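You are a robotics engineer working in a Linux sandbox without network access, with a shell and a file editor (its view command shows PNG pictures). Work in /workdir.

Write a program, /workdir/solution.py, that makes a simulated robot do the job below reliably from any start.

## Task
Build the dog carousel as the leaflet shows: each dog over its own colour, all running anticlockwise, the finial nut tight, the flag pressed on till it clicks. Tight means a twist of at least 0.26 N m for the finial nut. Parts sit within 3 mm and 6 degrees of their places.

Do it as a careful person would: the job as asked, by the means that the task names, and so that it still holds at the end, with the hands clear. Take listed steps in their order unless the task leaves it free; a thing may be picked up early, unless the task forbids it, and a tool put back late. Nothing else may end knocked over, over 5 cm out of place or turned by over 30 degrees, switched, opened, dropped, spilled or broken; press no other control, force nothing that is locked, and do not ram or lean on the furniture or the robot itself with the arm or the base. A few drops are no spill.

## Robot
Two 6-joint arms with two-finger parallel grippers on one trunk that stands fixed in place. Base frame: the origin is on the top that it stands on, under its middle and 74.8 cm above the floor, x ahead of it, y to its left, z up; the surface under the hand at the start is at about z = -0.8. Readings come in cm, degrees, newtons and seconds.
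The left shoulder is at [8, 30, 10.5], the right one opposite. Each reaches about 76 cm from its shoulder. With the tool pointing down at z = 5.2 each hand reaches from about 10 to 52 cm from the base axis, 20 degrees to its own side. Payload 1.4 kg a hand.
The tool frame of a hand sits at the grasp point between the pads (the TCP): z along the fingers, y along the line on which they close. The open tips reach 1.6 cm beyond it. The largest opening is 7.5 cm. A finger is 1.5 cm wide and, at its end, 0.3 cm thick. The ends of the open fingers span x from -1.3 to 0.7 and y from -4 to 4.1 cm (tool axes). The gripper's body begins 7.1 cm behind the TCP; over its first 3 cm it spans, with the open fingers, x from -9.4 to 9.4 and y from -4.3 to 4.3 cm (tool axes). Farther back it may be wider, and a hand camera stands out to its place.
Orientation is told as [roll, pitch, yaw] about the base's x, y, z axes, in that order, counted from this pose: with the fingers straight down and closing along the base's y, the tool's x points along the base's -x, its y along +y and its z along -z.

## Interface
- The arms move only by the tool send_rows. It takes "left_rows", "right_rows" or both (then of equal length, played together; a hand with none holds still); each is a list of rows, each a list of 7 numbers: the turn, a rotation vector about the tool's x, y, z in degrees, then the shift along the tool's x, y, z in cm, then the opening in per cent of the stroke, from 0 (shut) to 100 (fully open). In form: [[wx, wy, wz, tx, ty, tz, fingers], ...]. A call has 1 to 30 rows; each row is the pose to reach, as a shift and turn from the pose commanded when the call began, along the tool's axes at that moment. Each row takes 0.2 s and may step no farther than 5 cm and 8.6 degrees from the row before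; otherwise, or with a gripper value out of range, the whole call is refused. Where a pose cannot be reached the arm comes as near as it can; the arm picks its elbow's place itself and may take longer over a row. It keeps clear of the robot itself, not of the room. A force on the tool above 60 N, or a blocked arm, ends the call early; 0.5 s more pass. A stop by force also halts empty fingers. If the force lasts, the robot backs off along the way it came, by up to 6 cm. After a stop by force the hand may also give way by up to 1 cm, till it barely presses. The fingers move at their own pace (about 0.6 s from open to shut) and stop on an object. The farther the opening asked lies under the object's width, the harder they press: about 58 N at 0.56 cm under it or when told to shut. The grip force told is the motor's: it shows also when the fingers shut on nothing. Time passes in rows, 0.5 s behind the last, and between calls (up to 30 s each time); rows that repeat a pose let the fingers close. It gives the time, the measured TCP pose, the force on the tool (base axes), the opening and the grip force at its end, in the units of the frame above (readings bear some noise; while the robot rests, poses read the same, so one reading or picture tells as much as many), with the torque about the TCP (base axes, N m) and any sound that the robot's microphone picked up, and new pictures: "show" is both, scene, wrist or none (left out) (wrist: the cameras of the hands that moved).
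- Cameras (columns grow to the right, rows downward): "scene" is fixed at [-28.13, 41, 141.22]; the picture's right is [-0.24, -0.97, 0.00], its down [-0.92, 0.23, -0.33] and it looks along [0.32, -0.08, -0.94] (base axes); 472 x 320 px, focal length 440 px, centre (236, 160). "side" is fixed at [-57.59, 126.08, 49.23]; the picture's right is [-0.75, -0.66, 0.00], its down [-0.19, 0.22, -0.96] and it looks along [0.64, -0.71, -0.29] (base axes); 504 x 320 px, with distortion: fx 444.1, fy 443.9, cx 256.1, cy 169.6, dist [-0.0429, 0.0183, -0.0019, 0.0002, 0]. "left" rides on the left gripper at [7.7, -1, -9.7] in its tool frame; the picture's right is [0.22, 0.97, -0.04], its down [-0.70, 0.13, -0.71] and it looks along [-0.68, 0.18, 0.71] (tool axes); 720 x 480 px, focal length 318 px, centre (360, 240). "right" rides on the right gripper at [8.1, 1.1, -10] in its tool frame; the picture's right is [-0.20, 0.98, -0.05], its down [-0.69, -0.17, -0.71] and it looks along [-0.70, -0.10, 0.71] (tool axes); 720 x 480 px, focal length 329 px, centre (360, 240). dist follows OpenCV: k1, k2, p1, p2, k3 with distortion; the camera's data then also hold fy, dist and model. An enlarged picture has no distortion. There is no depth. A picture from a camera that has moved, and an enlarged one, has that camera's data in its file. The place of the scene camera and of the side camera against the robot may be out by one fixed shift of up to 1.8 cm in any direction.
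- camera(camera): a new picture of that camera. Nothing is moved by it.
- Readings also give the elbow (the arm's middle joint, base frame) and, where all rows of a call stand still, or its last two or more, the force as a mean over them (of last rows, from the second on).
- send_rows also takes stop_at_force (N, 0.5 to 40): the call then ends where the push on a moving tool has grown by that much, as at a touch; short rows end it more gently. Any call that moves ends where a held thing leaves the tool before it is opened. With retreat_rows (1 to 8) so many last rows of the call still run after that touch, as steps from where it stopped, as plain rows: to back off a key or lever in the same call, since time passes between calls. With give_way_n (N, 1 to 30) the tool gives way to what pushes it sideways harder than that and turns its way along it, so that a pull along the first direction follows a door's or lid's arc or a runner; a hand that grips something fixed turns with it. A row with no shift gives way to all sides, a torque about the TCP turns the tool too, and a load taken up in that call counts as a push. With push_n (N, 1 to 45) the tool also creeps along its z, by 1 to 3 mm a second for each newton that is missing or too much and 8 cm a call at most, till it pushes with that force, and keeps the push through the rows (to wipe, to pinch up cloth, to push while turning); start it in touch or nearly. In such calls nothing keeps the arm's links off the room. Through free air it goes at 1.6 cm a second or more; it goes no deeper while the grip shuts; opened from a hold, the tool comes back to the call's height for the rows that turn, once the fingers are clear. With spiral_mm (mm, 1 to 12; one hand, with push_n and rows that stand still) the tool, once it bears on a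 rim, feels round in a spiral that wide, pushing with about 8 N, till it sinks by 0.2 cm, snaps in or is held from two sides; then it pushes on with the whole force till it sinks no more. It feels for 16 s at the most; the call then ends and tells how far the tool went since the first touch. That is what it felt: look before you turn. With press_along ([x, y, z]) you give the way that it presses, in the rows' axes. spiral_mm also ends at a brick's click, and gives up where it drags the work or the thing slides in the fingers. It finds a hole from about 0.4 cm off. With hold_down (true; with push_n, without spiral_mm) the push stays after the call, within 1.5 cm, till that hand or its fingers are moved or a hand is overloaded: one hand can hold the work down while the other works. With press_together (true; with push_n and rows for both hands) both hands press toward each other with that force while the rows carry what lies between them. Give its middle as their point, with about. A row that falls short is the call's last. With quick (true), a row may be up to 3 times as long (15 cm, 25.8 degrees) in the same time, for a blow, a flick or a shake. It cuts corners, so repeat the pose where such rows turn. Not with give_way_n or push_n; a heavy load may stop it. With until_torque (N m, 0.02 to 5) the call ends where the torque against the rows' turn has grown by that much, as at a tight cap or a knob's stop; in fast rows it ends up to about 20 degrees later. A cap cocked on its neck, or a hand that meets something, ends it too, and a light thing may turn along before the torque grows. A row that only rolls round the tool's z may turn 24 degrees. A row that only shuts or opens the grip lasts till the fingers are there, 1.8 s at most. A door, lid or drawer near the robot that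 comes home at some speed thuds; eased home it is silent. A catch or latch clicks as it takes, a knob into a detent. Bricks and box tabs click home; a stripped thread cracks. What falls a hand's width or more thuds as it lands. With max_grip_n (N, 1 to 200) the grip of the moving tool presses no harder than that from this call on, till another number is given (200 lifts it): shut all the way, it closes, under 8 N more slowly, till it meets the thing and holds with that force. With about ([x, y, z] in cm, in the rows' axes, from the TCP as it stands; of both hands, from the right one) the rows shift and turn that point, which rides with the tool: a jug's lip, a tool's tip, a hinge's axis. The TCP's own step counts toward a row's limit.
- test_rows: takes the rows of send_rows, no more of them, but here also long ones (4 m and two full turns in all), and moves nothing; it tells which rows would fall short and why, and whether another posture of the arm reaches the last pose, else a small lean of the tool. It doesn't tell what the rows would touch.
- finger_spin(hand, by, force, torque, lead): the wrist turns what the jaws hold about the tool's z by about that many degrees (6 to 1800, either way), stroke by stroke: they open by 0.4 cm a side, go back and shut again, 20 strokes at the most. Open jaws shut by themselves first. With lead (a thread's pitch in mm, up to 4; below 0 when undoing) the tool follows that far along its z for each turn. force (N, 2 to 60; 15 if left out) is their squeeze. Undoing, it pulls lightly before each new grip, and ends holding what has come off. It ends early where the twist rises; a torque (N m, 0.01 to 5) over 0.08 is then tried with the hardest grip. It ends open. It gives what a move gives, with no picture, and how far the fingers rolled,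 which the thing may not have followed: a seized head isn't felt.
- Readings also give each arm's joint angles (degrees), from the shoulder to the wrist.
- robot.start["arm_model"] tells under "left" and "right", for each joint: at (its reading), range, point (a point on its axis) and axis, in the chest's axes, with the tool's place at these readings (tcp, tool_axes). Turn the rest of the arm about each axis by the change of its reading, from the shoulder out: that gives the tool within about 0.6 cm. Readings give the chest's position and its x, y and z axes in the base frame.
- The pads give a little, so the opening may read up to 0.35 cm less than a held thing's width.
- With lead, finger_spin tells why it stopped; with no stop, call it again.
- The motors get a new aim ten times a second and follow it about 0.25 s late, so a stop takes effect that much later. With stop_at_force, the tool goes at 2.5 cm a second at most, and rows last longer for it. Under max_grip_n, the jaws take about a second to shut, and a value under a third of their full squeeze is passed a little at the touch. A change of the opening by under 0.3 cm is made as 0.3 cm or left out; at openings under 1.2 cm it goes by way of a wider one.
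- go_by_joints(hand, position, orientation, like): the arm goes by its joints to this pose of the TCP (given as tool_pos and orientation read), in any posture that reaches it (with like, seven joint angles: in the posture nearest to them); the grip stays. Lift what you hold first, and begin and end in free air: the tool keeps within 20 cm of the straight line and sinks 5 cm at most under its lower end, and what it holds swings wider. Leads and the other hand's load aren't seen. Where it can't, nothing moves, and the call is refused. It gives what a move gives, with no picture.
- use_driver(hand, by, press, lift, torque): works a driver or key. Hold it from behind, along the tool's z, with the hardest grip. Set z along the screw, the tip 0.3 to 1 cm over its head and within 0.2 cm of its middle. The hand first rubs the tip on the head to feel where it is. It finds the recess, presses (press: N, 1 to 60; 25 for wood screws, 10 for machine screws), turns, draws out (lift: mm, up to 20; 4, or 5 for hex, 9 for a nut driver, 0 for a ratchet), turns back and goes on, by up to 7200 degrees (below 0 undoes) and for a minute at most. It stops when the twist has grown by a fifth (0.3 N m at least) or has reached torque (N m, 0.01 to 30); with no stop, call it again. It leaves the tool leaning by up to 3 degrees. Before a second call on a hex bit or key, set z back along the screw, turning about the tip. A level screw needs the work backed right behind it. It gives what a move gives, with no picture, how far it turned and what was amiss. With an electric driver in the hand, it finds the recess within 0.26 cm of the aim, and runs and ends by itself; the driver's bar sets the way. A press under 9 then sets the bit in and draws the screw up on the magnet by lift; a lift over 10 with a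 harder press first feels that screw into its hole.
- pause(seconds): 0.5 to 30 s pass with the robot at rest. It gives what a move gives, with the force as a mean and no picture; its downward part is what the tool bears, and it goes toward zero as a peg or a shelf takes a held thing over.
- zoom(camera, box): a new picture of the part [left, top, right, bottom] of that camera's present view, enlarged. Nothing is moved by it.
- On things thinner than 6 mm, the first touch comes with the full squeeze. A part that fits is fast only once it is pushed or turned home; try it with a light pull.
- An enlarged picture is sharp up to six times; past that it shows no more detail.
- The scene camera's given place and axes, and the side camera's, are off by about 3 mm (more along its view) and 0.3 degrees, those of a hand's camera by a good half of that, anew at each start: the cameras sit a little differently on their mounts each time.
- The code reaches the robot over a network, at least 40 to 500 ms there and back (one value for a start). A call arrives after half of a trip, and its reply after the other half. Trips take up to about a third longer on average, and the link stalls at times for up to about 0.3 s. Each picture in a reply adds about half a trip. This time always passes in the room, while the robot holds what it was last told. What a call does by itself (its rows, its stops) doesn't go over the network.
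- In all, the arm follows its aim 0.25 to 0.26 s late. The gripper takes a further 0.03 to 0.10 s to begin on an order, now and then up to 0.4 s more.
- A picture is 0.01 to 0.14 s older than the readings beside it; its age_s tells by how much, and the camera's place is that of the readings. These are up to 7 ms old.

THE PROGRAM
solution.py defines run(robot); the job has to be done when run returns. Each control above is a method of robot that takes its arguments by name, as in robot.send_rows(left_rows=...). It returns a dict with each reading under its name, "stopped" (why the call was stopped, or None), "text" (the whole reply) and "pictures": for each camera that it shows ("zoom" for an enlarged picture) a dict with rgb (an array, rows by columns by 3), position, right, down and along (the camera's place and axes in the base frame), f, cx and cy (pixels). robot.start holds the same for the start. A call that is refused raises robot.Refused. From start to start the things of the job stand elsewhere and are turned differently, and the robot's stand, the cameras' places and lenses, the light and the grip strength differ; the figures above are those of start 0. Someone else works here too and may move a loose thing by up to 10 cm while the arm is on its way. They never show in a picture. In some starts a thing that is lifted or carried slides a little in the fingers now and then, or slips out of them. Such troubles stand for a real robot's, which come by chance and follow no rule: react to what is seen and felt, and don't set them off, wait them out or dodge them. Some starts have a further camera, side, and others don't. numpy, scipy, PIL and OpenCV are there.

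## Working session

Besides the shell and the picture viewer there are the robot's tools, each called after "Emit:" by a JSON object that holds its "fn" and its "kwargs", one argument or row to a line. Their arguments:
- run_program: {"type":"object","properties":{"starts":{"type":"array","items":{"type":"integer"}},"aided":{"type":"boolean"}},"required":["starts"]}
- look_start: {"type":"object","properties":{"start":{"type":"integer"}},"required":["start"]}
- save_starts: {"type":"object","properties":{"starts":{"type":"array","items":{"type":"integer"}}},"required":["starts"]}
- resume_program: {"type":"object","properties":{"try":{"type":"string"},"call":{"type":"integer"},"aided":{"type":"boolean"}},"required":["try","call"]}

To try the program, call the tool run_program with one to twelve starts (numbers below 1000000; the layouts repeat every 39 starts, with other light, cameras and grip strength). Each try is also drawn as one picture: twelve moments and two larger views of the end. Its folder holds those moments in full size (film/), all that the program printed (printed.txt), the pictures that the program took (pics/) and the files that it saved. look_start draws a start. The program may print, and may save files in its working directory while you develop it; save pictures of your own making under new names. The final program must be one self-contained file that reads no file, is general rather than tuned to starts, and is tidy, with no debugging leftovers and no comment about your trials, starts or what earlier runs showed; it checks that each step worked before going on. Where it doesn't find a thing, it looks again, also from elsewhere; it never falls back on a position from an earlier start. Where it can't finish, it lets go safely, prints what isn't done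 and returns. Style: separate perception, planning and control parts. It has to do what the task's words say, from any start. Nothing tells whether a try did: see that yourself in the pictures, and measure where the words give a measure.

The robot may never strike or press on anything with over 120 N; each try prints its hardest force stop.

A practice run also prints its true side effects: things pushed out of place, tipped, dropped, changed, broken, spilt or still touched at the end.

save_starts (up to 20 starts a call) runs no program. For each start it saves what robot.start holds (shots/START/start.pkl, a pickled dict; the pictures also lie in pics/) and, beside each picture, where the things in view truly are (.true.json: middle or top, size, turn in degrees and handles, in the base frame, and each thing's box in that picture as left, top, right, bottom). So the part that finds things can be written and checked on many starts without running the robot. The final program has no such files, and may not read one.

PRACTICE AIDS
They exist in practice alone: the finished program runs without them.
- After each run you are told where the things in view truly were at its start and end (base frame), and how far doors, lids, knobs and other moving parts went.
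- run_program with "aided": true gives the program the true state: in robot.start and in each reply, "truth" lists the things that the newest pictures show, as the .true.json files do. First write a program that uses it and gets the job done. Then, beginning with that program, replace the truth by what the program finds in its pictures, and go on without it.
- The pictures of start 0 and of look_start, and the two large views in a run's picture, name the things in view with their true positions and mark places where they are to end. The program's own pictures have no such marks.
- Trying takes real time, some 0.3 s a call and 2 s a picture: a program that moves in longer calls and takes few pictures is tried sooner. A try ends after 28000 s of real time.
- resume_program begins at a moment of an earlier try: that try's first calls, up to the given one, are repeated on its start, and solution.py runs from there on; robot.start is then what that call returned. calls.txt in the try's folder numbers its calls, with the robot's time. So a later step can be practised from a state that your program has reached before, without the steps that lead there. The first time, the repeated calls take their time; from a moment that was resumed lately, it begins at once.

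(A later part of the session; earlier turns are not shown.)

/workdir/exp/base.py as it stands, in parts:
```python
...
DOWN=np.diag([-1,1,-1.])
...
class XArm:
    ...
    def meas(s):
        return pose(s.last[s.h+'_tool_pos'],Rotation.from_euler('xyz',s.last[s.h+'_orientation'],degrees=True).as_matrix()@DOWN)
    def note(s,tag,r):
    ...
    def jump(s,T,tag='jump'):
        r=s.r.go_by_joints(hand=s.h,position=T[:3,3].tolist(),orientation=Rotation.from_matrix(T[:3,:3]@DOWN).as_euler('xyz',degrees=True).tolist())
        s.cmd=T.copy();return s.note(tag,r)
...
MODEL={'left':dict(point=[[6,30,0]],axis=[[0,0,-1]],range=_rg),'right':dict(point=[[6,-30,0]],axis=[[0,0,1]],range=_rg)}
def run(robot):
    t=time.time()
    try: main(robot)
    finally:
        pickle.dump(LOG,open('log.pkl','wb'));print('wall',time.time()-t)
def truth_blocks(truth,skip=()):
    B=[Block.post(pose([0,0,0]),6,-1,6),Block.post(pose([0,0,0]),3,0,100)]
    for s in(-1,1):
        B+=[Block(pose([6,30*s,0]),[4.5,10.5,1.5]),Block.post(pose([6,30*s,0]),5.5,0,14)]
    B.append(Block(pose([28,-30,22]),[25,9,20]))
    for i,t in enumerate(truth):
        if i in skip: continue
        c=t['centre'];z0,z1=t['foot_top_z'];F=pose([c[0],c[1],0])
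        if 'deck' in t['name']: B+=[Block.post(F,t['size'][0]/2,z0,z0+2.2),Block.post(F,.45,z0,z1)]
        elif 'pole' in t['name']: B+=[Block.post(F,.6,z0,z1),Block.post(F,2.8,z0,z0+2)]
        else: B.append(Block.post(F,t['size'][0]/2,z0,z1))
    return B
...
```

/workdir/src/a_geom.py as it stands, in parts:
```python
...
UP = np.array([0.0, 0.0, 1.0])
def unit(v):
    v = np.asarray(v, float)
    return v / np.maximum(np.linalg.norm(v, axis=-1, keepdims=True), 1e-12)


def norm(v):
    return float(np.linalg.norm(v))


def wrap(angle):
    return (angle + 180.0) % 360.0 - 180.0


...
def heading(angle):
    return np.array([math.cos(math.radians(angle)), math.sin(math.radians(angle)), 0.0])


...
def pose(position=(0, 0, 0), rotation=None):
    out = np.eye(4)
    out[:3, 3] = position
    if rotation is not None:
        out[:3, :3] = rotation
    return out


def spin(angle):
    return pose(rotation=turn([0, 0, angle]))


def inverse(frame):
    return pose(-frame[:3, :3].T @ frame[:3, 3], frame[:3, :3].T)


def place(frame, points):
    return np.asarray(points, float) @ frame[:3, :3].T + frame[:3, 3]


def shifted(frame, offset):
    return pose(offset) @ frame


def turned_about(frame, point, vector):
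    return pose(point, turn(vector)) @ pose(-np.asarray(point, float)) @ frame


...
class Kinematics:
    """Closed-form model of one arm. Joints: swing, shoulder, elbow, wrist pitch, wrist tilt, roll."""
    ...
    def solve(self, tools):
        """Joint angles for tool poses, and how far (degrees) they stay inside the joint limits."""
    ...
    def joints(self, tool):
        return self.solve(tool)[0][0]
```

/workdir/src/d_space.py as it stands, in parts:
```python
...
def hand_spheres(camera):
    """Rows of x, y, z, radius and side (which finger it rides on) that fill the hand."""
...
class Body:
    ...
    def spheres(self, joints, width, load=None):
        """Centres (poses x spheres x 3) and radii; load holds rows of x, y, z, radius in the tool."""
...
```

View /workdir/v/a.png

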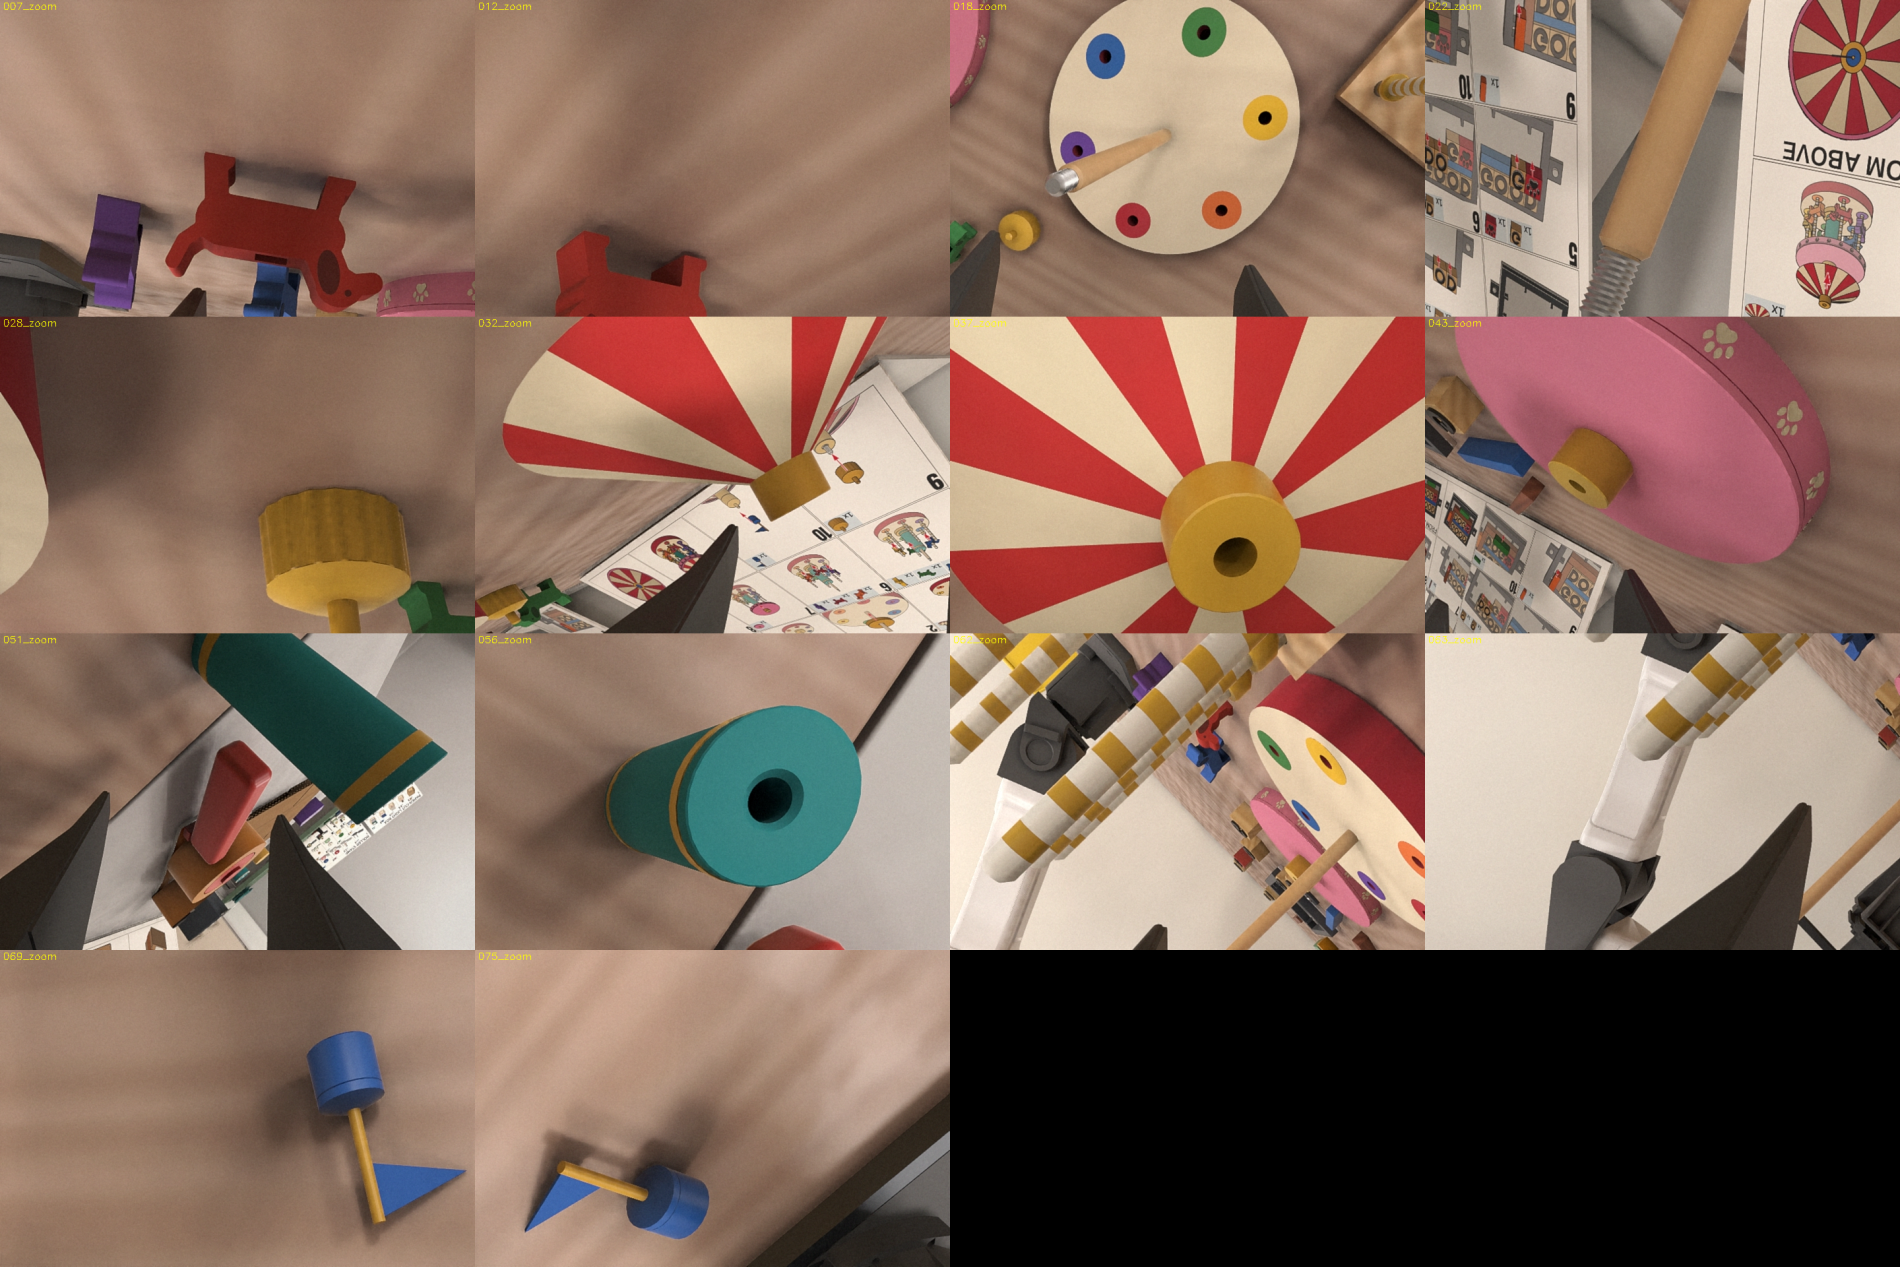

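```bash
cd /workdir; cat > src/b_shapes.py <<'E'


# ======================================================================================
# Perception: what the parts look like (sizes at scale 1; the kit's own scale is measured)
# ======================================================================================

DOGS = ("red", "orange", "yellow", "green", "blue", "purple")
PAINTS = {
    "red": (170, 45, 50), "orange": (205, 110, 58), "yellow": (215, 185, 55), "green": (58, 135, 75),
    "blue": (45, 92, 175), "purple": (98, 60, 160), "gold": (195, 155, 55), "teal": (42, 135, 142),
    "pink": (200, 108, 148), "cream": (225, 218, 198), "wood": (210, 172, 132), "white": (215, 215, 215),
    "wine": (120, 28, 44), "steel": (150, 150, 155), "dark": (45, 45, 45),
}
PAINT = {name: index for index, name in enumerate(PAINTS)}
NOTHING = -1

DECK_RADIUS, DECK_TOP, RING, SPOT = 7.2, 2.0, 5.5, 1.1
MAST_RADIUS, STUD_BOTTOM, MAST_TOP = 0.4, 17.0, 18.55
FOOT_RADIUS, FOOT_HEIGHT = 2.4, 1.0
COLUMN_RADIUS, COLUMN_HEIGHT = 1.6, 9.2
POLE_RADIUS, POLE_LENGTH, POLE_DEPTH, BEAD_BOTTOM, BEAD_TOP = 0.3, 11.35, 1.5, 3.2, 4.0
CEILING_RADIUS, CEILING_SEAT, CEILING_TOP, KNOB_RADIUS, KNOB_TOP = 7.2, 1.2, 1.5, 1.4, 3.08
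ROOF_RADIUS, HUB_RADIUS, HUB_BOTTOM, HUB_TOP = 6.7, 1.3, 3.2, 4.75
NUT_RADIUS, NUT_SIDE, NUT_SHOULDER, NUT_TOP = 1.32, 1.4, 1.7, 2.5
CAP_RADIUS, CAP_HEIGHT, FLAG_TOP = 0.75, 1.4, 4.0
DOG_HALF = 0.575
DOG_OUTLINE = [(-1.6, 0), (1.6, 0), (1.5, 1.8), (2.35, 2.2), (1.4, 2.9), (0.7, 1.9), (-1.5, 1.9), (-2.35, 2.5)]


class Lathe:
    """A turned surface: (radius, height, paint of the band that starts here), outside on the right."""

    def __init__(self, profile):
        self.r, self.z = (np.array([p[k] for p in profile], float) for k in (0, 1))
        self.paint = np.array([PAINT[p[2]] for p in profile[:-1]])

    def hit(self, eye, rays):
        """Distance along each ray to the surface, and the paint there."""
        r0, z0, dr, dz = self.r[:-1], self.z[:-1], np.diff(self.r), np.diff(self.z)
        flat = dz == 0
        slope = dr / np.where(flat, 1.0, dz)
        x, y, z = (rays[:, k, None] for k in range(3))
        at_eye = r0 + slope * (eye[2] - z0)
        a = x * x + y * y - (slope * z) ** 2
        b = eye[0] * x + eye[1] * y - at_eye * slope * z
        c = eye[0] ** 2 + eye[1] ** 2 - at_eye ** 2
        with np.errstate(invalid="ignore", divide="ignore"):
            t = (z0 - eye[2]) / z
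            share = (np.hypot(eye[0] + t * x, eye[1] + t * y) - r0) / dr
            best = np.where(flat & (share >= 0) & (share <= 1) & (t > 0), t, np.inf)
            root = np.sqrt(b * b - a * c)
            for t in ((-b - root) / a, (-b + root) / a):
                share = (eye[2] + t * z - z0) / dz
                best = np.where(~flat & (share >= 0) & (share <= 1) & (t > 0) & (t < best), t, best)
        return best.min(1), self.paint[best.argmin(1)]

    def edges(self, eye, step):
        """Points and tangents on the rims and on the outline seen from eye."""
        points, tangents = [], []
        for r, z in zip(self.r, self.z):
            if r > 0:
                a = np.linspace(0, 2 * math.pi, max(int(2 * math.pi * r / step), 6), endpoint=False) + z
                points.append(np.stack([r * np.cos(a), r * np.sin(a), 0 * a + z], 1))
                tangents.append(np.stack([-np.sin(a), np.cos(a), 0 * a], 1))
        away, towards = math.hypot(eye[0], eye[1]), math.atan2(eye[1], eye[0])
        for r, z, dr, dz in zip(self.r, self.z, np.diff(self.r), np.diff(self.z)):
            cosine = (r + dr / dz * (eye[2] - z)) / max(away, 1e-6) if dz > 0 else 2.0
            count = int(round(math.hypot(dr, dz) / step + 0.3))
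            if abs(cosine) < 1 and count:
                share = (np.arange(count)[:, None] + 0.5) / count
                for a in (towards - math.acos(cosine), towards + math.acos(cosine)):
                    along = np.array([dr * math.cos(a), dr * math.sin(a), dz])
                    points.append([r * math.cos(a), r * math.sin(a), z] + share * along)
                    tangents.append(unit(along) + 0 * share)
        return np.vstack(points), np.vstack(tangents)


class Plate:
    """A flat figure in the x-z plane, thick along y."""

    GRID = 60.0

    def __init__(self, outline, half, paint):
        self.outline, self.half, self.paint = np.array(outline, float), half, PAINT[paint]
        self.corner = self.outline.min(0) - 0.1
        cells = (self.outline - self.corner) * self.GRID
        self.inside = np.zeros(tuple((cells.max(0) + 6).astype(int)[::-1]), np.uint8)
        cv2.fillPoly(self.inside, [np.round(cells - 0.5).astype(np.int32)], 1)

    def hit(self, eye, rays):
        low = np.array([self.corner[0], -self.half, self.corner[1]])
        high = np.array([self.outline[:, 0].max(), self.half, self.outline[:, 1].max()])
        safe = np.where(np.abs(rays) < 1e-9, 1e-9, rays)
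        first, last = (low - eye) / safe, (high - eye) / safe
        enter, leave = np.minimum(first, last).max(1), np.maximum(first, last).min(1)
        depth = np.full(len(rays), np.inf)
        through = np.flatnonzero((enter < leave) & (enter > 0))
        t = enter[through, None] + (leave - enter)[through, None] * np.linspace(0, 1, 40)
        x, z = (((eye[k] + t * rays[through, k, None] - low[k]) * self.GRID).astype(int) for k in (0, 2))
        depth[through] = np.where(self.inside[z, x] > 0, t, np.inf).min(1)
        return depth, np.full(len(rays), self.paint)

    def edges(self, eye, step):
        closed = np.vstack([self.outline, self.outline[:1]])
        sides = np.diff(closed, axis=0)
        run = np.concatenate([[0], np.cumsum(np.linalg.norm(sides, axis=1))])
        at = np.arange(step / 2, run[-1], step)
        flat = np.stack([np.interp(at, run, closed[:, 0]), 0 * at, np.interp(at, run, closed[:, 1])], 1)
        along = np.insert(unit(sides)[np.searchsorted(run, at) - 1], 1, 0.0, axis=1)
        points, tangents = [flat + [0, self.half, 0], flat - [0, self.half, 0]], [along, along]
        sight = self.outline - eye[[0, 2]]
        facing = sides[:, 0] * sight[:, 1] - sides[:, 1] * sight[:, 0] > 0
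        count = int(2 * self.half / step + 0.5)
        for x, z in self.outline[facing != np.roll(facing, 1)] if count else []:
            points.append([[x, self.half * ((2 * k + 1) / count - 1), z] for k in range(count)])
            tangents.append([[0, 1, 0]] * count)
        return np.vstack(points), np.vstack(tangents)


def banded(radius, heights, paints):
    return [(radius, z, paint) for z, paint in zip(heights, itertools.cycle(paints))]


def make_shapes():
    """For each kind of part, its surfaces and their offsets in the part's own frame."""
    spots = [(Lathe([(SPOT, 0.01, colour), (0.33, 0.01, "dark"), (0, 0.01)]), RING * heading(60 * k) + DECK_TOP * UP)
             for k, colour in enumerate(DOGS)]
    bodies = {
        "deck": [(DECK_RADIUS, 0, "wine"), (DECK_RADIUS, DECK_TOP, "cream"), (MAST_RADIUS, DECK_TOP, "wood"),
                 (MAST_RADIUS, STUD_BOTTOM, "wood"), (0.28, STUD_BOTTOM, "steel"), (0.28, MAST_TOP - 0.15, "steel"),
                 (0.15, MAST_TOP, "steel"), (0, MAST_TOP)],
        "foot": [(0.45, 0, "gold"), (FOOT_RADIUS, 0, "gold"), (FOOT_RADIUS, FOOT_HEIGHT, "gold"),
                 (0.45, FOOT_HEIGHT, "gold"), (0.45, 0)],
        "column": [(0.45, 0, "teal")] + banded(COLUMN_RADIUS, [0, 0.6, 1.0, 8.2, 8.6], ("teal", "gold"))
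        + [(COLUMN_RADIUS, COLUMN_HEIGHT, "teal"), (0.45, COLUMN_HEIGHT, "teal"), (0.45, 0)],
        "pole": [(0, 0, "white"), (0.15, 0, "white"), (POLE_RADIUS, 0.3, "white"), (POLE_RADIUS, BEAD_BOTTOM, "gold"),
                 (0.6, BEAD_BOTTOM, "gold"), (0.6, BEAD_TOP, "gold"), (POLE_RADIUS, BEAD_TOP, "white")]
        + [(POLE_RADIUS, POLE_LENGTH - 0.3, "white"), (0.15, POLE_LENGTH, "white"), (0, POLE_LENGTH)],
        "ceiling": [(CEILING_RADIUS, 0, "pink"), (CEILING_RADIUS, CEILING_TOP, "pink"),
                    (KNOB_RADIUS, CEILING_TOP, "gold"), (KNOB_RADIUS, KNOB_TOP, "gold"), (0, KNOB_TOP)],
        "roof": [(ROOF_RADIUS, 0, "stripes"), (HUB_RADIUS, HUB_BOTTOM, "gold"), (HUB_RADIUS, HUB_TOP, "gold"),
                 (0, HUB_TOP)],
        "nut": [(0, 0, "gold"), (NUT_RADIUS, 0, "gold"), (NUT_RADIUS, NUT_SIDE, "gold"), (0.25, NUT_SHOULDER, "gold"),
                (0.25, NUT_TOP, "gold"), (0, NUT_TOP)],
        "flag": [(0, 0, "blue"), (CAP_RADIUS, 0, "blue"), (CAP_RADIUS, CAP_HEIGHT, "blue"), (0.125, CAP_HEIGHT, "gold"),
                 (0.125, FLAG_TOP, "gold"), (0, FLAG_TOP)],
    }
    shapes = {kind: [(Lathe(profile), np.zeros(3))] for kind, profile in bodies.items()}
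    shapes["deck"] += spots
    shapes["flag"].append((Plate([(0.12, 2.7), (2.25, 3.3), (0.12, 3.9)], 0.02, "blue"), np.zeros(3)))
    shapes.update({colour: [(Plate(DOG_OUTLINE, DOG_HALF, colour), np.zeros(3))] for colour in DOGS})
    return shapes


PAINT["stripes"] = len(PAINTS)
SHAPES = make_shapes()
E
cat > src/c_fit.py <<'E'


# ======================================================================================
# Perception: fitting the shapes to pictures
# ======================================================================================

def hue_of(rgb):
    """Hue (degrees), saturation and value of colours."""
    r, g, b = rgb[..., 0], rgb[..., 1], rgb[..., 2]
    value = np.maximum(np.maximum(r, g), b)
    saturation = (value - np.minimum(np.minimum(r, g), b)) / (value + 6.0)
    return np.degrees(np.arctan2(0.866 * (g - b), r - (g + b) / 2)), saturation, value


def ramp(x, zero, one):
    return np.clip((x - zero) / (one - zero), 0.0, 1.0)


class Palette:
    """How the paints appear to one camera."""

    def __init__(self):
        self.gain = np.ones(3, np.float32)
        self.hue, self.saturation, _ = hue_of(np.array(list(PAINTS.values()), np.float32))

    def likeness(self, paint, hue, saturation, value):
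        """How well (0 to 1) colours suit a paint; value is 1 at the picture's usual brightness."""
        if paint == PAINT["stripes"]:
            return np.maximum(*(self.likeness(PAINT[p], hue, saturation, value) for p in ("red", "cream")))
        if paint == PAINT["dark"]:
            return ramp(value, 0.75, 0.35)
        own = self.saturation[paint]
        if paint == PAINT["steel"]:
            return ramp(saturation, 0.35, 0.15) * ramp(value, 0.2, 0.5)
        if own < 0.2:
            return ramp(saturation, own + 0.25, own + 0.1) * ramp(value, 0.45, 0.95)
        width = 14.0 if 10 < self.hue[paint] < 70 else 22.0
        like = np.exp(-(wrap(hue - self.hue[paint]) / width) ** 2) * ramp(value, 0.05, 0.2)
        if paint == PAINT["wood"]:
            like = like * ramp(saturation, own + 0.35, own + 0.2)
        return like * ramp(saturation, 0.5 * own, 0.88 * own)


class Picture:
    """A picture with its camera. frame is where the camera is believed to be; links tell how that may be off."""

    def __init__(self, data, palette, frame=None, links=(), screen=None):
        self.rgb = np.asarray(data["rgb"], np.float32) * palette.gain
        self.f, self.centre = float(data["f"]), np.array([data["cx"], data["cy"]], float) - 0.5
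        self.frame = self.told(data) if frame is None else frame
        self.palette, self.links, self.screen = palette, list(links), screen
        self.size = np.array(self.rgb.shape[1::-1])
        self.level = max(float(np.percentile(self.rgb[::8, ::8].max(-1), 70)), 40.0)

    @staticmethod
    def told(data):
        axes = np.stack([data["right"], data["down"], data["along"]], 1)
        return pose(data["position"], Rotation.from_matrix(axes).as_matrix())

    def now(self):
        return moved(self.frame, self.links)

    def project(self, points):
        local = place(inverse(self.now()), points)
        return self.centre + self.f * local[..., :2] / np.maximum(local[..., 2:], 0.1), local[..., 2]

    def rays(self, pixels):
        flat = (np.asarray(pixels, float) - self.centre) / self.f
        return np.concatenate([flat, np.ones(flat.shape[:-1] + (1,))], -1) @ self.now()[:3, :3].T

    def on_level(self, pixels, z):
        eye, rays = self.now()[:3, 3], self.rays(pixels)
        return eye + rays * (z - eye[2]) / np.minimum(rays[..., 2:], -1e-3)

    def shows(self, pixels, border=3):
        return ((pixels >= border) & (pixels <= self.size - 1 - border)).all(-1)

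    def colours(self, rgb):
        hue, saturation, value = hue_of(rgb)
        return hue, saturation, value / self.level

    def sample(self, pixels):
        pixels = pixels.astype(np.float32)
        return cv2.remap(self.rgb, pixels[..., 0], pixels[..., 1], cv2.INTER_LINEAR, borderMode=cv2.BORDER_REPLICATE)


def screened(eye, points, spheres):
    """Which points are hidden from eye by the spheres (rows of x, y, z, radius)."""
    if spheres is None or not len(points):
        return np.zeros(len(points), bool)
    far = np.linalg.norm(points - eye, axis=1, keepdims=True)
    centres = spheres[:, :3] - eye
    along = (points - eye) / far @ centres.T
    return (((centres ** 2).sum(1) - along ** 2 < spheres[:, 3] ** 2) & (along > 2.5) & (along < far)).any(1)


class Link:
    """An unknown small motion (turn about a pivot, shift, growth) with a Gaussian prior: spread @ N(0, 1)."""

    def __init__(self, pivot, spread):
        spread = np.asarray(spread, float)
        spread = np.diag(spread) if spread.ndim == 1 else spread
        spread = np.vstack([spread, np.zeros((7 - len(spread), spread.shape[1]))])
        self.pivot, self.spread = np.array(pivot, float), spread[:, np.abs(spread).sum(0) > 0]
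        self.state = np.zeros(self.spread.shape[1])

    def value(self):
        return self.spread @ self.state

    def motion(self):
        v = self.value()
        return shifted(turned_about(np.eye(4), self.pivot, v[:3]), v[3:6])

    def effect(self, points):
        """Derivative of the points' places by the state."""
        arm = points - self.pivot - self.value()[3:6]
        return (np.cross(np.radians(self.spread[:3].T), arm[:, None]).transpose(0, 2, 1) + self.spread[3:6]
                + arm[:, :, None] * self.spread[6])


def moved(frame, links):
    for link in reversed(links):
        frame = link.motion() @ frame
    return frame


class Figure:
    """A part as it is expected in pictures. One that is not fitted only hides what lies behind it."""

    def __init__(self, kind, frame, scale, links=(), fitted=True):
        self.kind, self.frame, self.scale, self.links, self.fitted = kind, frame, scale, list(links), fitted
        self.expected = self.found = 0

    def now(self):
        return moved(self.frame, self.links)

    def size(self):
        return self.scale * (1 + sum(link.value()[6] for link in self.links))

    def support(self):
        """The share of its expected edges that the last fit found."""
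        return self.found / max(self.expected, 8)

    def surfaces(self, eye):
        frame, size = self.now(), self.size()
        local = place(inverse(frame), eye) / size
        return [(surface, offset, local - offset, frame, size) for surface, offset in SHAPES[self.kind]]


def cast(figures, eye, rays):
    """Depth, paint and figure index of what each ray meets first."""
    depth, paint, owner = np.full(len(rays), np.inf), np.full(len(rays), NOTHING), np.full(len(rays), -1)
    directions = unit(rays)
    for index, figure in enumerate(figures):
        for surface, offset, local, frame, size in figure.surfaces(eye):
            middle = place(frame, (surface.middle + offset) * size) - eye
            near = np.flatnonzero(middle @ middle - (directions @ middle) ** 2 < (surface.bound * size) ** 2)
            if len(near):
                t, colour = surface.hit(local, rays[near] @ frame[:3, :3] / size)
                closer = t < depth[near]
                depth[near[closer]], paint[near[closer]], owner[near[closer]] = t[closer], colour[closer], index
    return depth, paint, owner


class Edges:
    """The visible borders between different paints that the figures should show in a picture."""

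    def __init__(self, picture, figures):
        self.picture, self.figures = picture, figures
        eye = picture.now()[:3, 3]
        local, tangents, owner = [], [], []
        for index, figure in enumerate(figures):
            for surface, offset, own_eye, frame, _ in figure.surfaces(eye) if figure.fitted else []:
                step = np.clip(6 * norm(own_eye - surface.middle) / picture.f, 0.06 + surface.bound / 100, 0.35)
                points, along = surface.edges(own_eye, step)
                local.append(points + offset)
                tangents.append(along @ frame[:3, :3].T)
                owner.append(np.full(len(points), index))
        self.local, self.owner, tangents = np.vstack(local), np.concatenate(owner), np.vstack(tangents)
        points = self.points()
        pixels, depth = picture.project(points)
        keep = np.flatnonzero(picture.shows(pixels) & (depth > 2))
        keep = keep[~screened(eye, points[keep], picture.screen)]
        along = unit(picture.project(points[keep] + 0.01 * tangents[keep])[0] - pixels[keep])
        normal = along[:, ::-1] * [1, -1]
        apart = np.maximum(1.3, 0.03 * picture.f / depth[keep])[:, None]
        (d0, p0, o0), (d1, p1, o1) = (cast(figures, eye, picture.rays(pixels[keep] + s * apart * normal)) for s in (-1, 1))
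        front = np.maximum(*(cast(figures, eye, picture.rays(pixels[keep] + s * apart * normal))[0] for s in (-0.4, 0.4)))
        good = (p0 != p1) & (front > depth[keep] - 0.05) & ((o0 == self.owner[keep]) | (o1 == self.owner[keep]))
        self.local, self.owner = self.local[keep[good]], self.owner[keep[good]]
        self.normal, self.paints = normal[good], np.stack([p0, p1], 1)[good]

    def points(self):
        out = np.zeros_like(self.local)
        for index in np.unique(self.owner):
            figure = self.figures[index]
            out[self.owner == index] = place(figure.now(), self.local[self.owner == index] * figure.size())
        return out

    def linearised(self, links):
        """Pixels of the edge points, their depths, and the pixels' derivatives by all states."""
        points = self.points()
        pixels, depth = self.picture.project(points)
        blocks = []
        for link in links:
            sign = np.array([link in f.links for f in self.figures], float)[self.owner] - (link in self.picture.links)
            blocks.append(link.effect(points) * sign[:, None, None])
        motion = self.picture.now()[:3, :3].T @ np.concatenate(blocks, 2)
        lean = (pixels - self.picture.centre)[:, :, None]
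        return pixels, depth, (self.picture.f * motion[:, :2] - lean * motion[:, 2:]) / depth[:, None, None]

    def contrast(self, candidates, blur):
        """For sets of edge pixels, how well the paints on both sides of the edges suit the picture."""
        shrink = max(1.0, blur / 1.5)
        small = cv2.resize(self.picture.rgb, None, fx=1 / shrink, fy=1 / shrink, interpolation=cv2.INTER_AREA)
        colours = self.picture.colours(small)
        maps = np.zeros((len(PAINT) + 1,) + small.shape[:2], np.float32)
        for paint in np.unique(self.paints[self.paints != NOTHING]):
            like = self.picture.palette.likeness(paint, *colours).astype(np.float32)
            maps[paint] = cv2.GaussianBlur(like, (0, 0), 0.7 * blur / shrink)
        pick, pixels = candidates
        total = 0.0
        for sign in (-1, 1):
            at = ((pixels + sign * blur * self.normal[pick] + 0.5) / shrink).astype(int)
            x, y = np.clip(at[..., 0], 0, small.shape[1] - 1), np.clip(at[..., 1], 0, small.shape[0] - 1)
            total = total + sign * (maps[self.paints[pick, 1], y, x] - maps[self.paints[pick, 0], y, x])
        return total.mean(-1)

    def search(self, pixels, reach):
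        """Offset along its normal, and strength (0 to 1), of the best border near each edge pixel."""
        span = int(reach) + 4
        offsets = np.arange(-span, span + 1)
        line = pixels[:, None] + offsets[:, None] * self.normal[:, None]
        side = (self.normal[:, ::-1] * [1, -1])[:, None]
        rgb = sum(self.picture.sample(line + k * side) for k in (-1.5, 0, 1.5)) / 3
        smooth = ndimage.gaussian_filter1d(rgb, 0.7, axis=1)
        change = smooth[:, 4:-2] - smooth[:, 2:-4]
        change = change - 0.5 * change.mean(-1, keepdims=True)
        slope = np.linalg.norm(change, axis=-1)
        colours = self.picture.colours(smooth)
        like = np.zeros((2,) + rgb.shape[:2])
        for k, paint in itertools.product((0, 1), np.unique(self.paints[self.paints != NOTHING])):
            rows = self.paints[:, k] == paint
            like[k, rows] = self.picture.palette.likeness(paint, *(c[rows] for c in colours))
        before = np.where(self.paints[:, :1] == NOTHING, 1 - 0.6 * like[1], like[0])[:, :-6]
        after = np.where(self.paints[:, 1:] == NOTHING, 1 - 0.6 * like[0], like[1])[:, 6:]
        strength = slope ** 2 / (slope ** 2 + (0.05 * self.picture.level) ** 2) * np.sqrt(before * after + 0.003)
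        peak = (slope[:, 1:-1] >= slope[:, :-2]) & (slope[:, 1:-1] >= slope[:, 2:])
        score = strength[:, 1:-1] * peak * slope[:, 1:-1] ** 0.3 * np.exp(-0.7 * (offsets[4:-4] / reach) ** 2)
        rows, best = np.arange(len(pixels)), score.argmax(1) + 1
        left, top, right = (slope[rows, best + k] for k in (-1, 0, 1))
        fraction = np.clip(0.5 * (right - left) / np.maximum(2 * top - left - right, 1e-6), -0.5, 0.5)
        return offsets[best + 3] + fraction, strength[rows, best] * peak[rows, best - 1]


class Fit:
    """Moves links until the figures' edges lie on those in the pictures."""

    def __init__(self, pictures, figures):
        self.pictures, self.figures = pictures, figures
        self.links = list({id(k): k for item in pictures + figures for k in item.links}.values())
        self.cuts = np.cumsum([len(link.state) for link in self.links])
        self.information = np.zeros((self.cuts[-1],) * 2)

    def state(self):
        return np.concatenate([link.state for link in self.links])

    def set_state(self, state):
        for link, part in zip(self.links, np.split(state, self.cuts[:-1])):
            link.state = part.copy()

    def edges(self):
        return [e for e in (Edges(p, self.figures) for p in self.pictures) if len(e.owner) >= 4]

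    def explore(self, rounds=5, count=1200, widest=1.0):
        """Random search within the priors, from coarse to fine, for where the colours agree."""
        random = np.random.default_rng(0)
        root = widest * np.eye(self.cuts[-1])
        for _ in range(rounds):
            state, views = self.state(), self.edges()
            steps = np.vstack([0 * state, random.normal(size=(count, len(state))) @ root.T])
            score, scatter = -0.002 * ((state + steps) ** 2).sum(1), 0.0
            for edges in views:
                pixels, _, slope = edges.linearised(self.links)
                pick = random.permutation(len(pixels))[:200]
                shifts = (slope[pick] @ steps.T).transpose(2, 0, 1)
                scatter = max(scatter, shifts.std())
                blur = float(np.clip(0.3 * shifts.std(), 1.5, max(0.25 * pixels.std(0).max(), 1.5)))
                score = score + edges.contrast((pick, pixels[pick] + shifts), blur) / len(views)
            best = steps[np.argsort(-score)[:30]]
            self.set_state(state + best[0])
            if scatter < 3.0:
                break
            away = best - best[0]
            root = np.linalg.cholesky(0.5 * away.T @ away / len(best) + 0.02 * root @ root.T)
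        return self

    def refine(self, reaches=(8, 5, 3, 2.5)):
        """Robust least squares on the distances to the borders found near the expected edges."""
        for reach in reaches:
            views, start = self.edges(), self.state()
            for figure in self.figures:
                figure.expected = figure.found = 0
            if not views:
                break
            rows, misses, weights, slack, noise = [], [], [], [], []
            for edges in views:
                pixels, depth, slope = edges.linearised(self.links)
                fine = np.hypot(1.0, 0.015 * edges.picture.f / depth)
                miss, strength = edges.search(pixels, reach * float(np.median(fine)))
                rows.append((edges.normal[:, :, None] * slope).sum(1))
                misses.append(miss)
                weights.append(strength)
                slack.append(fine)
                noise.append(0.35 * fine * max(1.0, math.sqrt(strength.sum() / 40)))
            rows, miss, strength, slack, noise = (np.concatenate(x) for x in (rows, misses, weights, slack, noise))
            step = 0 * start
            for width in np.geomspace(0.8 * reach, max(0.2 * reach, 0.6), 6):
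                left = (miss - rows @ step) / slack
                weight = strength / (1 + (left / width) ** 2) ** 2 / noise ** 2
                self.information = rows.T @ (weight[:, None] * rows)
                step = np.linalg.solve(self.information + np.eye(len(start)), rows.T @ (weight * miss) - start)
            self.set_state(start + step)
            agree = (np.abs(miss - rows @ step) < 1.3 * slack) & (strength > 0.2)
            owner = np.concatenate([edges.owner for edges in views])
            for index, figure in enumerate(self.figures):
                figure.expected, figure.found = int((owner == index).sum()), int(agree[owner == index].sum())
        return self
E
python3 - <<'E'
import re
p='/workdir/src/b_shapes.py';s=open(p).read()
s=s.replace("""        self.paint = np.array([PAINT[p[2]] for p in profile[:-1]])
""","""        self.paint = np.array([PAINT[p[2]] for p in profile[:-1]])
        self.middle = UP * (self.z.min() + self.z.max()) / 2
        self.bound = np.hypot(self.r, self.z - self.middle[2]).max() + 0.01
""")
s=s.replace("""        cells = (self""","""        self.middle = np.insert((self.outline.min(0) + self.outline.max(0)) / 2, 1, 0.0)
        self.bound = norm([*np.ptp(self.outline, axis=0) / 2, half]) + 0.01
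        cells = (self""")
open(p,'w').write(s)
E
cat > dev/lib.py <<'E'
import glob,sys,os,json
for _f in sorted(glob.glob('/workdir/src/*.py')): exec(compile(open(_f).read(),_f,'exec'))
exec(open('/workdir/exp/base.py').read().replace('def run(','def xrun('))
np.set_printoptions(precision=2,suppress=True,linewidth=200)
def kind_of(n):
    for k in('deck','foot','column','ceiling','roof','pole','nut','flag')+DOGS:
        if k in n.split(): return k
def truth_figs(tr,kinds=None):
    s=(tr[0]['size'][0]+tr[0]['size'][2])/(14.4+18.55)
    return [Figure(kind_of(t['name']),pose([*t['centre'][:2],t['foot_top_z'][0]])@spin(t['yaw']),s,fitted=kinds is None or kind_of(t['name']) in kinds) for t in tr]
def reading(r,h='left'):
    return pose(r[h+'_tool_pos'],Rotation.from_euler('xyz',r[h+'_orientation'],degrees=True).as_matrix()@DOWN)
def draw(p,figs,k=1,text=''):
    im=np.clip(p.rgb[...,::-1]*150/p.level,0,255).astype(np.uint8);im=cv2.resize(im,None,fx=k,fy=k,interpolation=cv2.INTER_CUBIC)
    e=Edges(p,figs)
    if len(e.owner):
        u=p.project(e.points())[0];m,st=e.search(u,4)
        for a,b,c in zip(u,m,st):
            cv2.circle(im,tuple(np.round(((a+.5)*k-.5)*16).astype(int)),16,(0,255,0) if abs(b)<1.5 and c>.2 else (0,0,255) if c>.2 else (255,0,255),-1,cv2.LINE_AA,4)
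    cv2.putText(im,text,(4,16),0,.55,(0,255,255),1)
    return im
def sheet(ims,n,out='/workdir/v/a.png',W=1900,H=1400):
    h=max(i.shape[0] for i in ims);w=max(i.shape[1] for i in ims)
    o=[cv2.copyMakeBorder(i,0,h-i.shape[0],0,w-i.shape[1],cv2.BORDER_CONSTANT) for i in ims]
    while len(o)%n:o.append(o[0]*0)
    m=np.vstack([np.hstack(o[j:j+n]) for j in range(0,len(o),n)]);s=min(1,W/m.shape[1],H/m.shape[0])
    cv2.imwrite(out,cv2.resize(m,None,fx=s,fy=s,interpolation=cv2.INTER_AREA))
E
cat > dev/t4.py <<'E'
exec(open('dev/lib.py').read())
L=pickle.load(open('runs/007_start2/log.pkl','rb'))
tr=json.load(open('shots/2/pics/000_scene.true.json'))['things']
pal=Palette();pal.gain=np.float32([1,1.07,1.17]);ims=[];out=[];K=Kinematics(MODEL['left'])
for e in L:
    if 'cmd' in e: T=reading(e['r'])
    if e['tag']=='calpic':
        t=time.time()
        figs=truth_figs(tr,('deck','ceiling','roof','column','foot'));figs[0].frame=figs[0].frame@spin(-90)
        lk=Link(T[:3,3],[3,3,3,.4,.4,.4]);p=Picture(e['r']['pictures']['left'],pal,links=[lk])
        C=inverse(T)@p.frame;H=hand_spheres(C[:3,3])[:-10];p.screen=np.c_[place(T,H[:,:3]),H[:,3]]
        F=Fit([p],figs).explore()
        p.screen=np.c_[place(lk.motion()@T,H[:,:3]),H[:,3]];F.refine((12,8,5,3,2.5))
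        print(np.round(K.joints(T)),lk.value()[:6],[f'{f.found}/{f.expected}' for f in figs[:5]],round(time.time()-t,2))
        ims.append(draw(p,figs))
sheet(ims[:12],4)
E
python3 dev/t4.py
```

```text
[ 58.   7.  68.  74. 111. -29.] [-0.76  5.18  4.5  -0.69  1.71 -1.16] ['133/154', '0/0', '0/0', '171/189', '0/0'] 0.21
[ 36.  12.  69.  74.  68. -14.] [0.91 7.7  2.14 0.02 1.33 0.02] ['23/152', '0/0', '0/0', '161/173', '0/0'] 0.17
[ 46.   1.  80.  68. 102.  59.] [-1.24  5.22  4.18 -0.32  1.14 -0.87] ['205/218', '0/0', '0/0', '0/0', '136/149'] 0.22
[ 54.   9.  71.  76. 108.  48.] [-0.53  4.32  4.89 -0.29  1.29 -0.95] ['218/237', '0/0', '0/0', '19/47', '129/149'] 0.23
[ 49. -13.  90.  72. 116.  90.] [-2.22  4.16  3.38 -0.2   1.14 -0.65] ['98/107', '0/0', '51/66', '0/0', '138/155'] 0.18
[ 58.  11.  90.  78. 143. -64.] [-1.42  1.1   4.07  0.03  1.61 -1.24] ['99/242', '0/0', '0/0', '0/0', '137/158'] 0.16
[ 24.  -5.  80.  85.  55. -16.] [-0.65  8.14  4.28 -0.81  0.99  0.05] ['347/388', '0/0', '0/0', '166/190', '0/0'] 0.2
[ 53.  13.  66.  84. 106. -57.] [ 0.05  4.59  5.71 -0.67  1.76 -1.07] ['407/442', '0/0', '0/0', '67/163', '0/0'] 0.21
[ 62.  -3.  84.  75. 113.  55.] [-0.5   3.59  4.75 -0.43  1.5  -1.05] ['292/315', '0/0', '0/0', '76/82', '121/149'] 0.27
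[21. 13. 73. 71. 50. 21.] [-0.83  8.82  3.8  -0.26  1.05  0.27] ['285/297', '0/0', '0/0', '118/133', '0/4'] 0.24
[ 56.   2.  86.  70. 125. -71.] [-1.19  3.69  4.25 -0.2   1.62 -1.52] ['396/444', '0/0', '0/0', '0/80', '43/45'] 0.22
[32. -6. 83. 79. 90. 59.] [-1.39  5.72  4.76 -0.09  0.79 -0.29] ['259/280', '0/0', '0/0', '0/0', '143/158'] 0.18
[36. -7. 94. 68. 73. 75.] [ 0.14  5.89  5.08 -0.27  1.26 -0.43] ['272/335', '15/29', '3/26', '89/102', '6/6'] 0.21
[  28.    8.   68.   84.   48. -106.] [ 2.92  8.55 -0.19  0.57  0.65 -0.05] ['11/38', '0/0', '0/0', '80/93', '0/0'] 0.17
[22. -1. 86. 70. 65. 12.] [-1.92  7.18  4.26 -0.66  0.77 -0.12] ['238/284', '0/0', '0/0', '105/116', '72/93'] 0.29
[ 54.  15.  57.  79. 121.  12.] [-0.24  4.1   2.06  0.16  0.68  0.01] ['0/0', '0/0', '0/0', '26/26', '0/0'] 0.08
[ 66.   4.  86.  72. 132. -16.] [-1.69  2.97  4.27 -0.29  1.77 -1.47] ['354/375', '0/0', '0/0', '163/188', '0/0'] 0.21
[ 55.  18.  66.  78. 129.   2.] [-1.75  2.94  4.25 -0.56  1.23 -1.  ] ['140/159', '0/0', '0/0', '34/40', '0/0'] 0.13
[34. 15. 66. 76. 69. 19.] [-0.03  7.02  4.79 -0.7   1.1  -0.12] ['298/311', '0/0', '0/0', '131/144', '14/24'] 0.27
[ 44.   1.  82.  76. 113. 111.] [-1.45  3.77  4.86  0.13  1.27 -0.77] ['214/230', '0/0', '101/146', '0/0', '100/108'] 0.26
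[36.  5. 75. 77. 56. 16.] [ 1.45  8.4   4.31 -0.42  1.19  0.22] ['415/447', '0/0', '0/0', '165/185', '0/0'] 0.21
[24. -9. 91. 77. 66. 71.] [-0.74  7.59  4.82  0.22  0.87  0.03] ['374/426', '48/67', '42/73', '55/72', '0/0'] 0.22
[ 51.  10.  72.  83. 113. -54.] [-0.68  3.94  5.4  -0.59  1.59 -1.07] ['420/449', '0/0', '0/0', '63/187', '18/18'] 0.25
[ 26.   0.  79.  75.  53. -82.] [ 0.36  8.92 -0.08  0.83  1.4  -0.52] ['3/60', '0/0', '0/0', '141/172', '0/0'] 0.15
```

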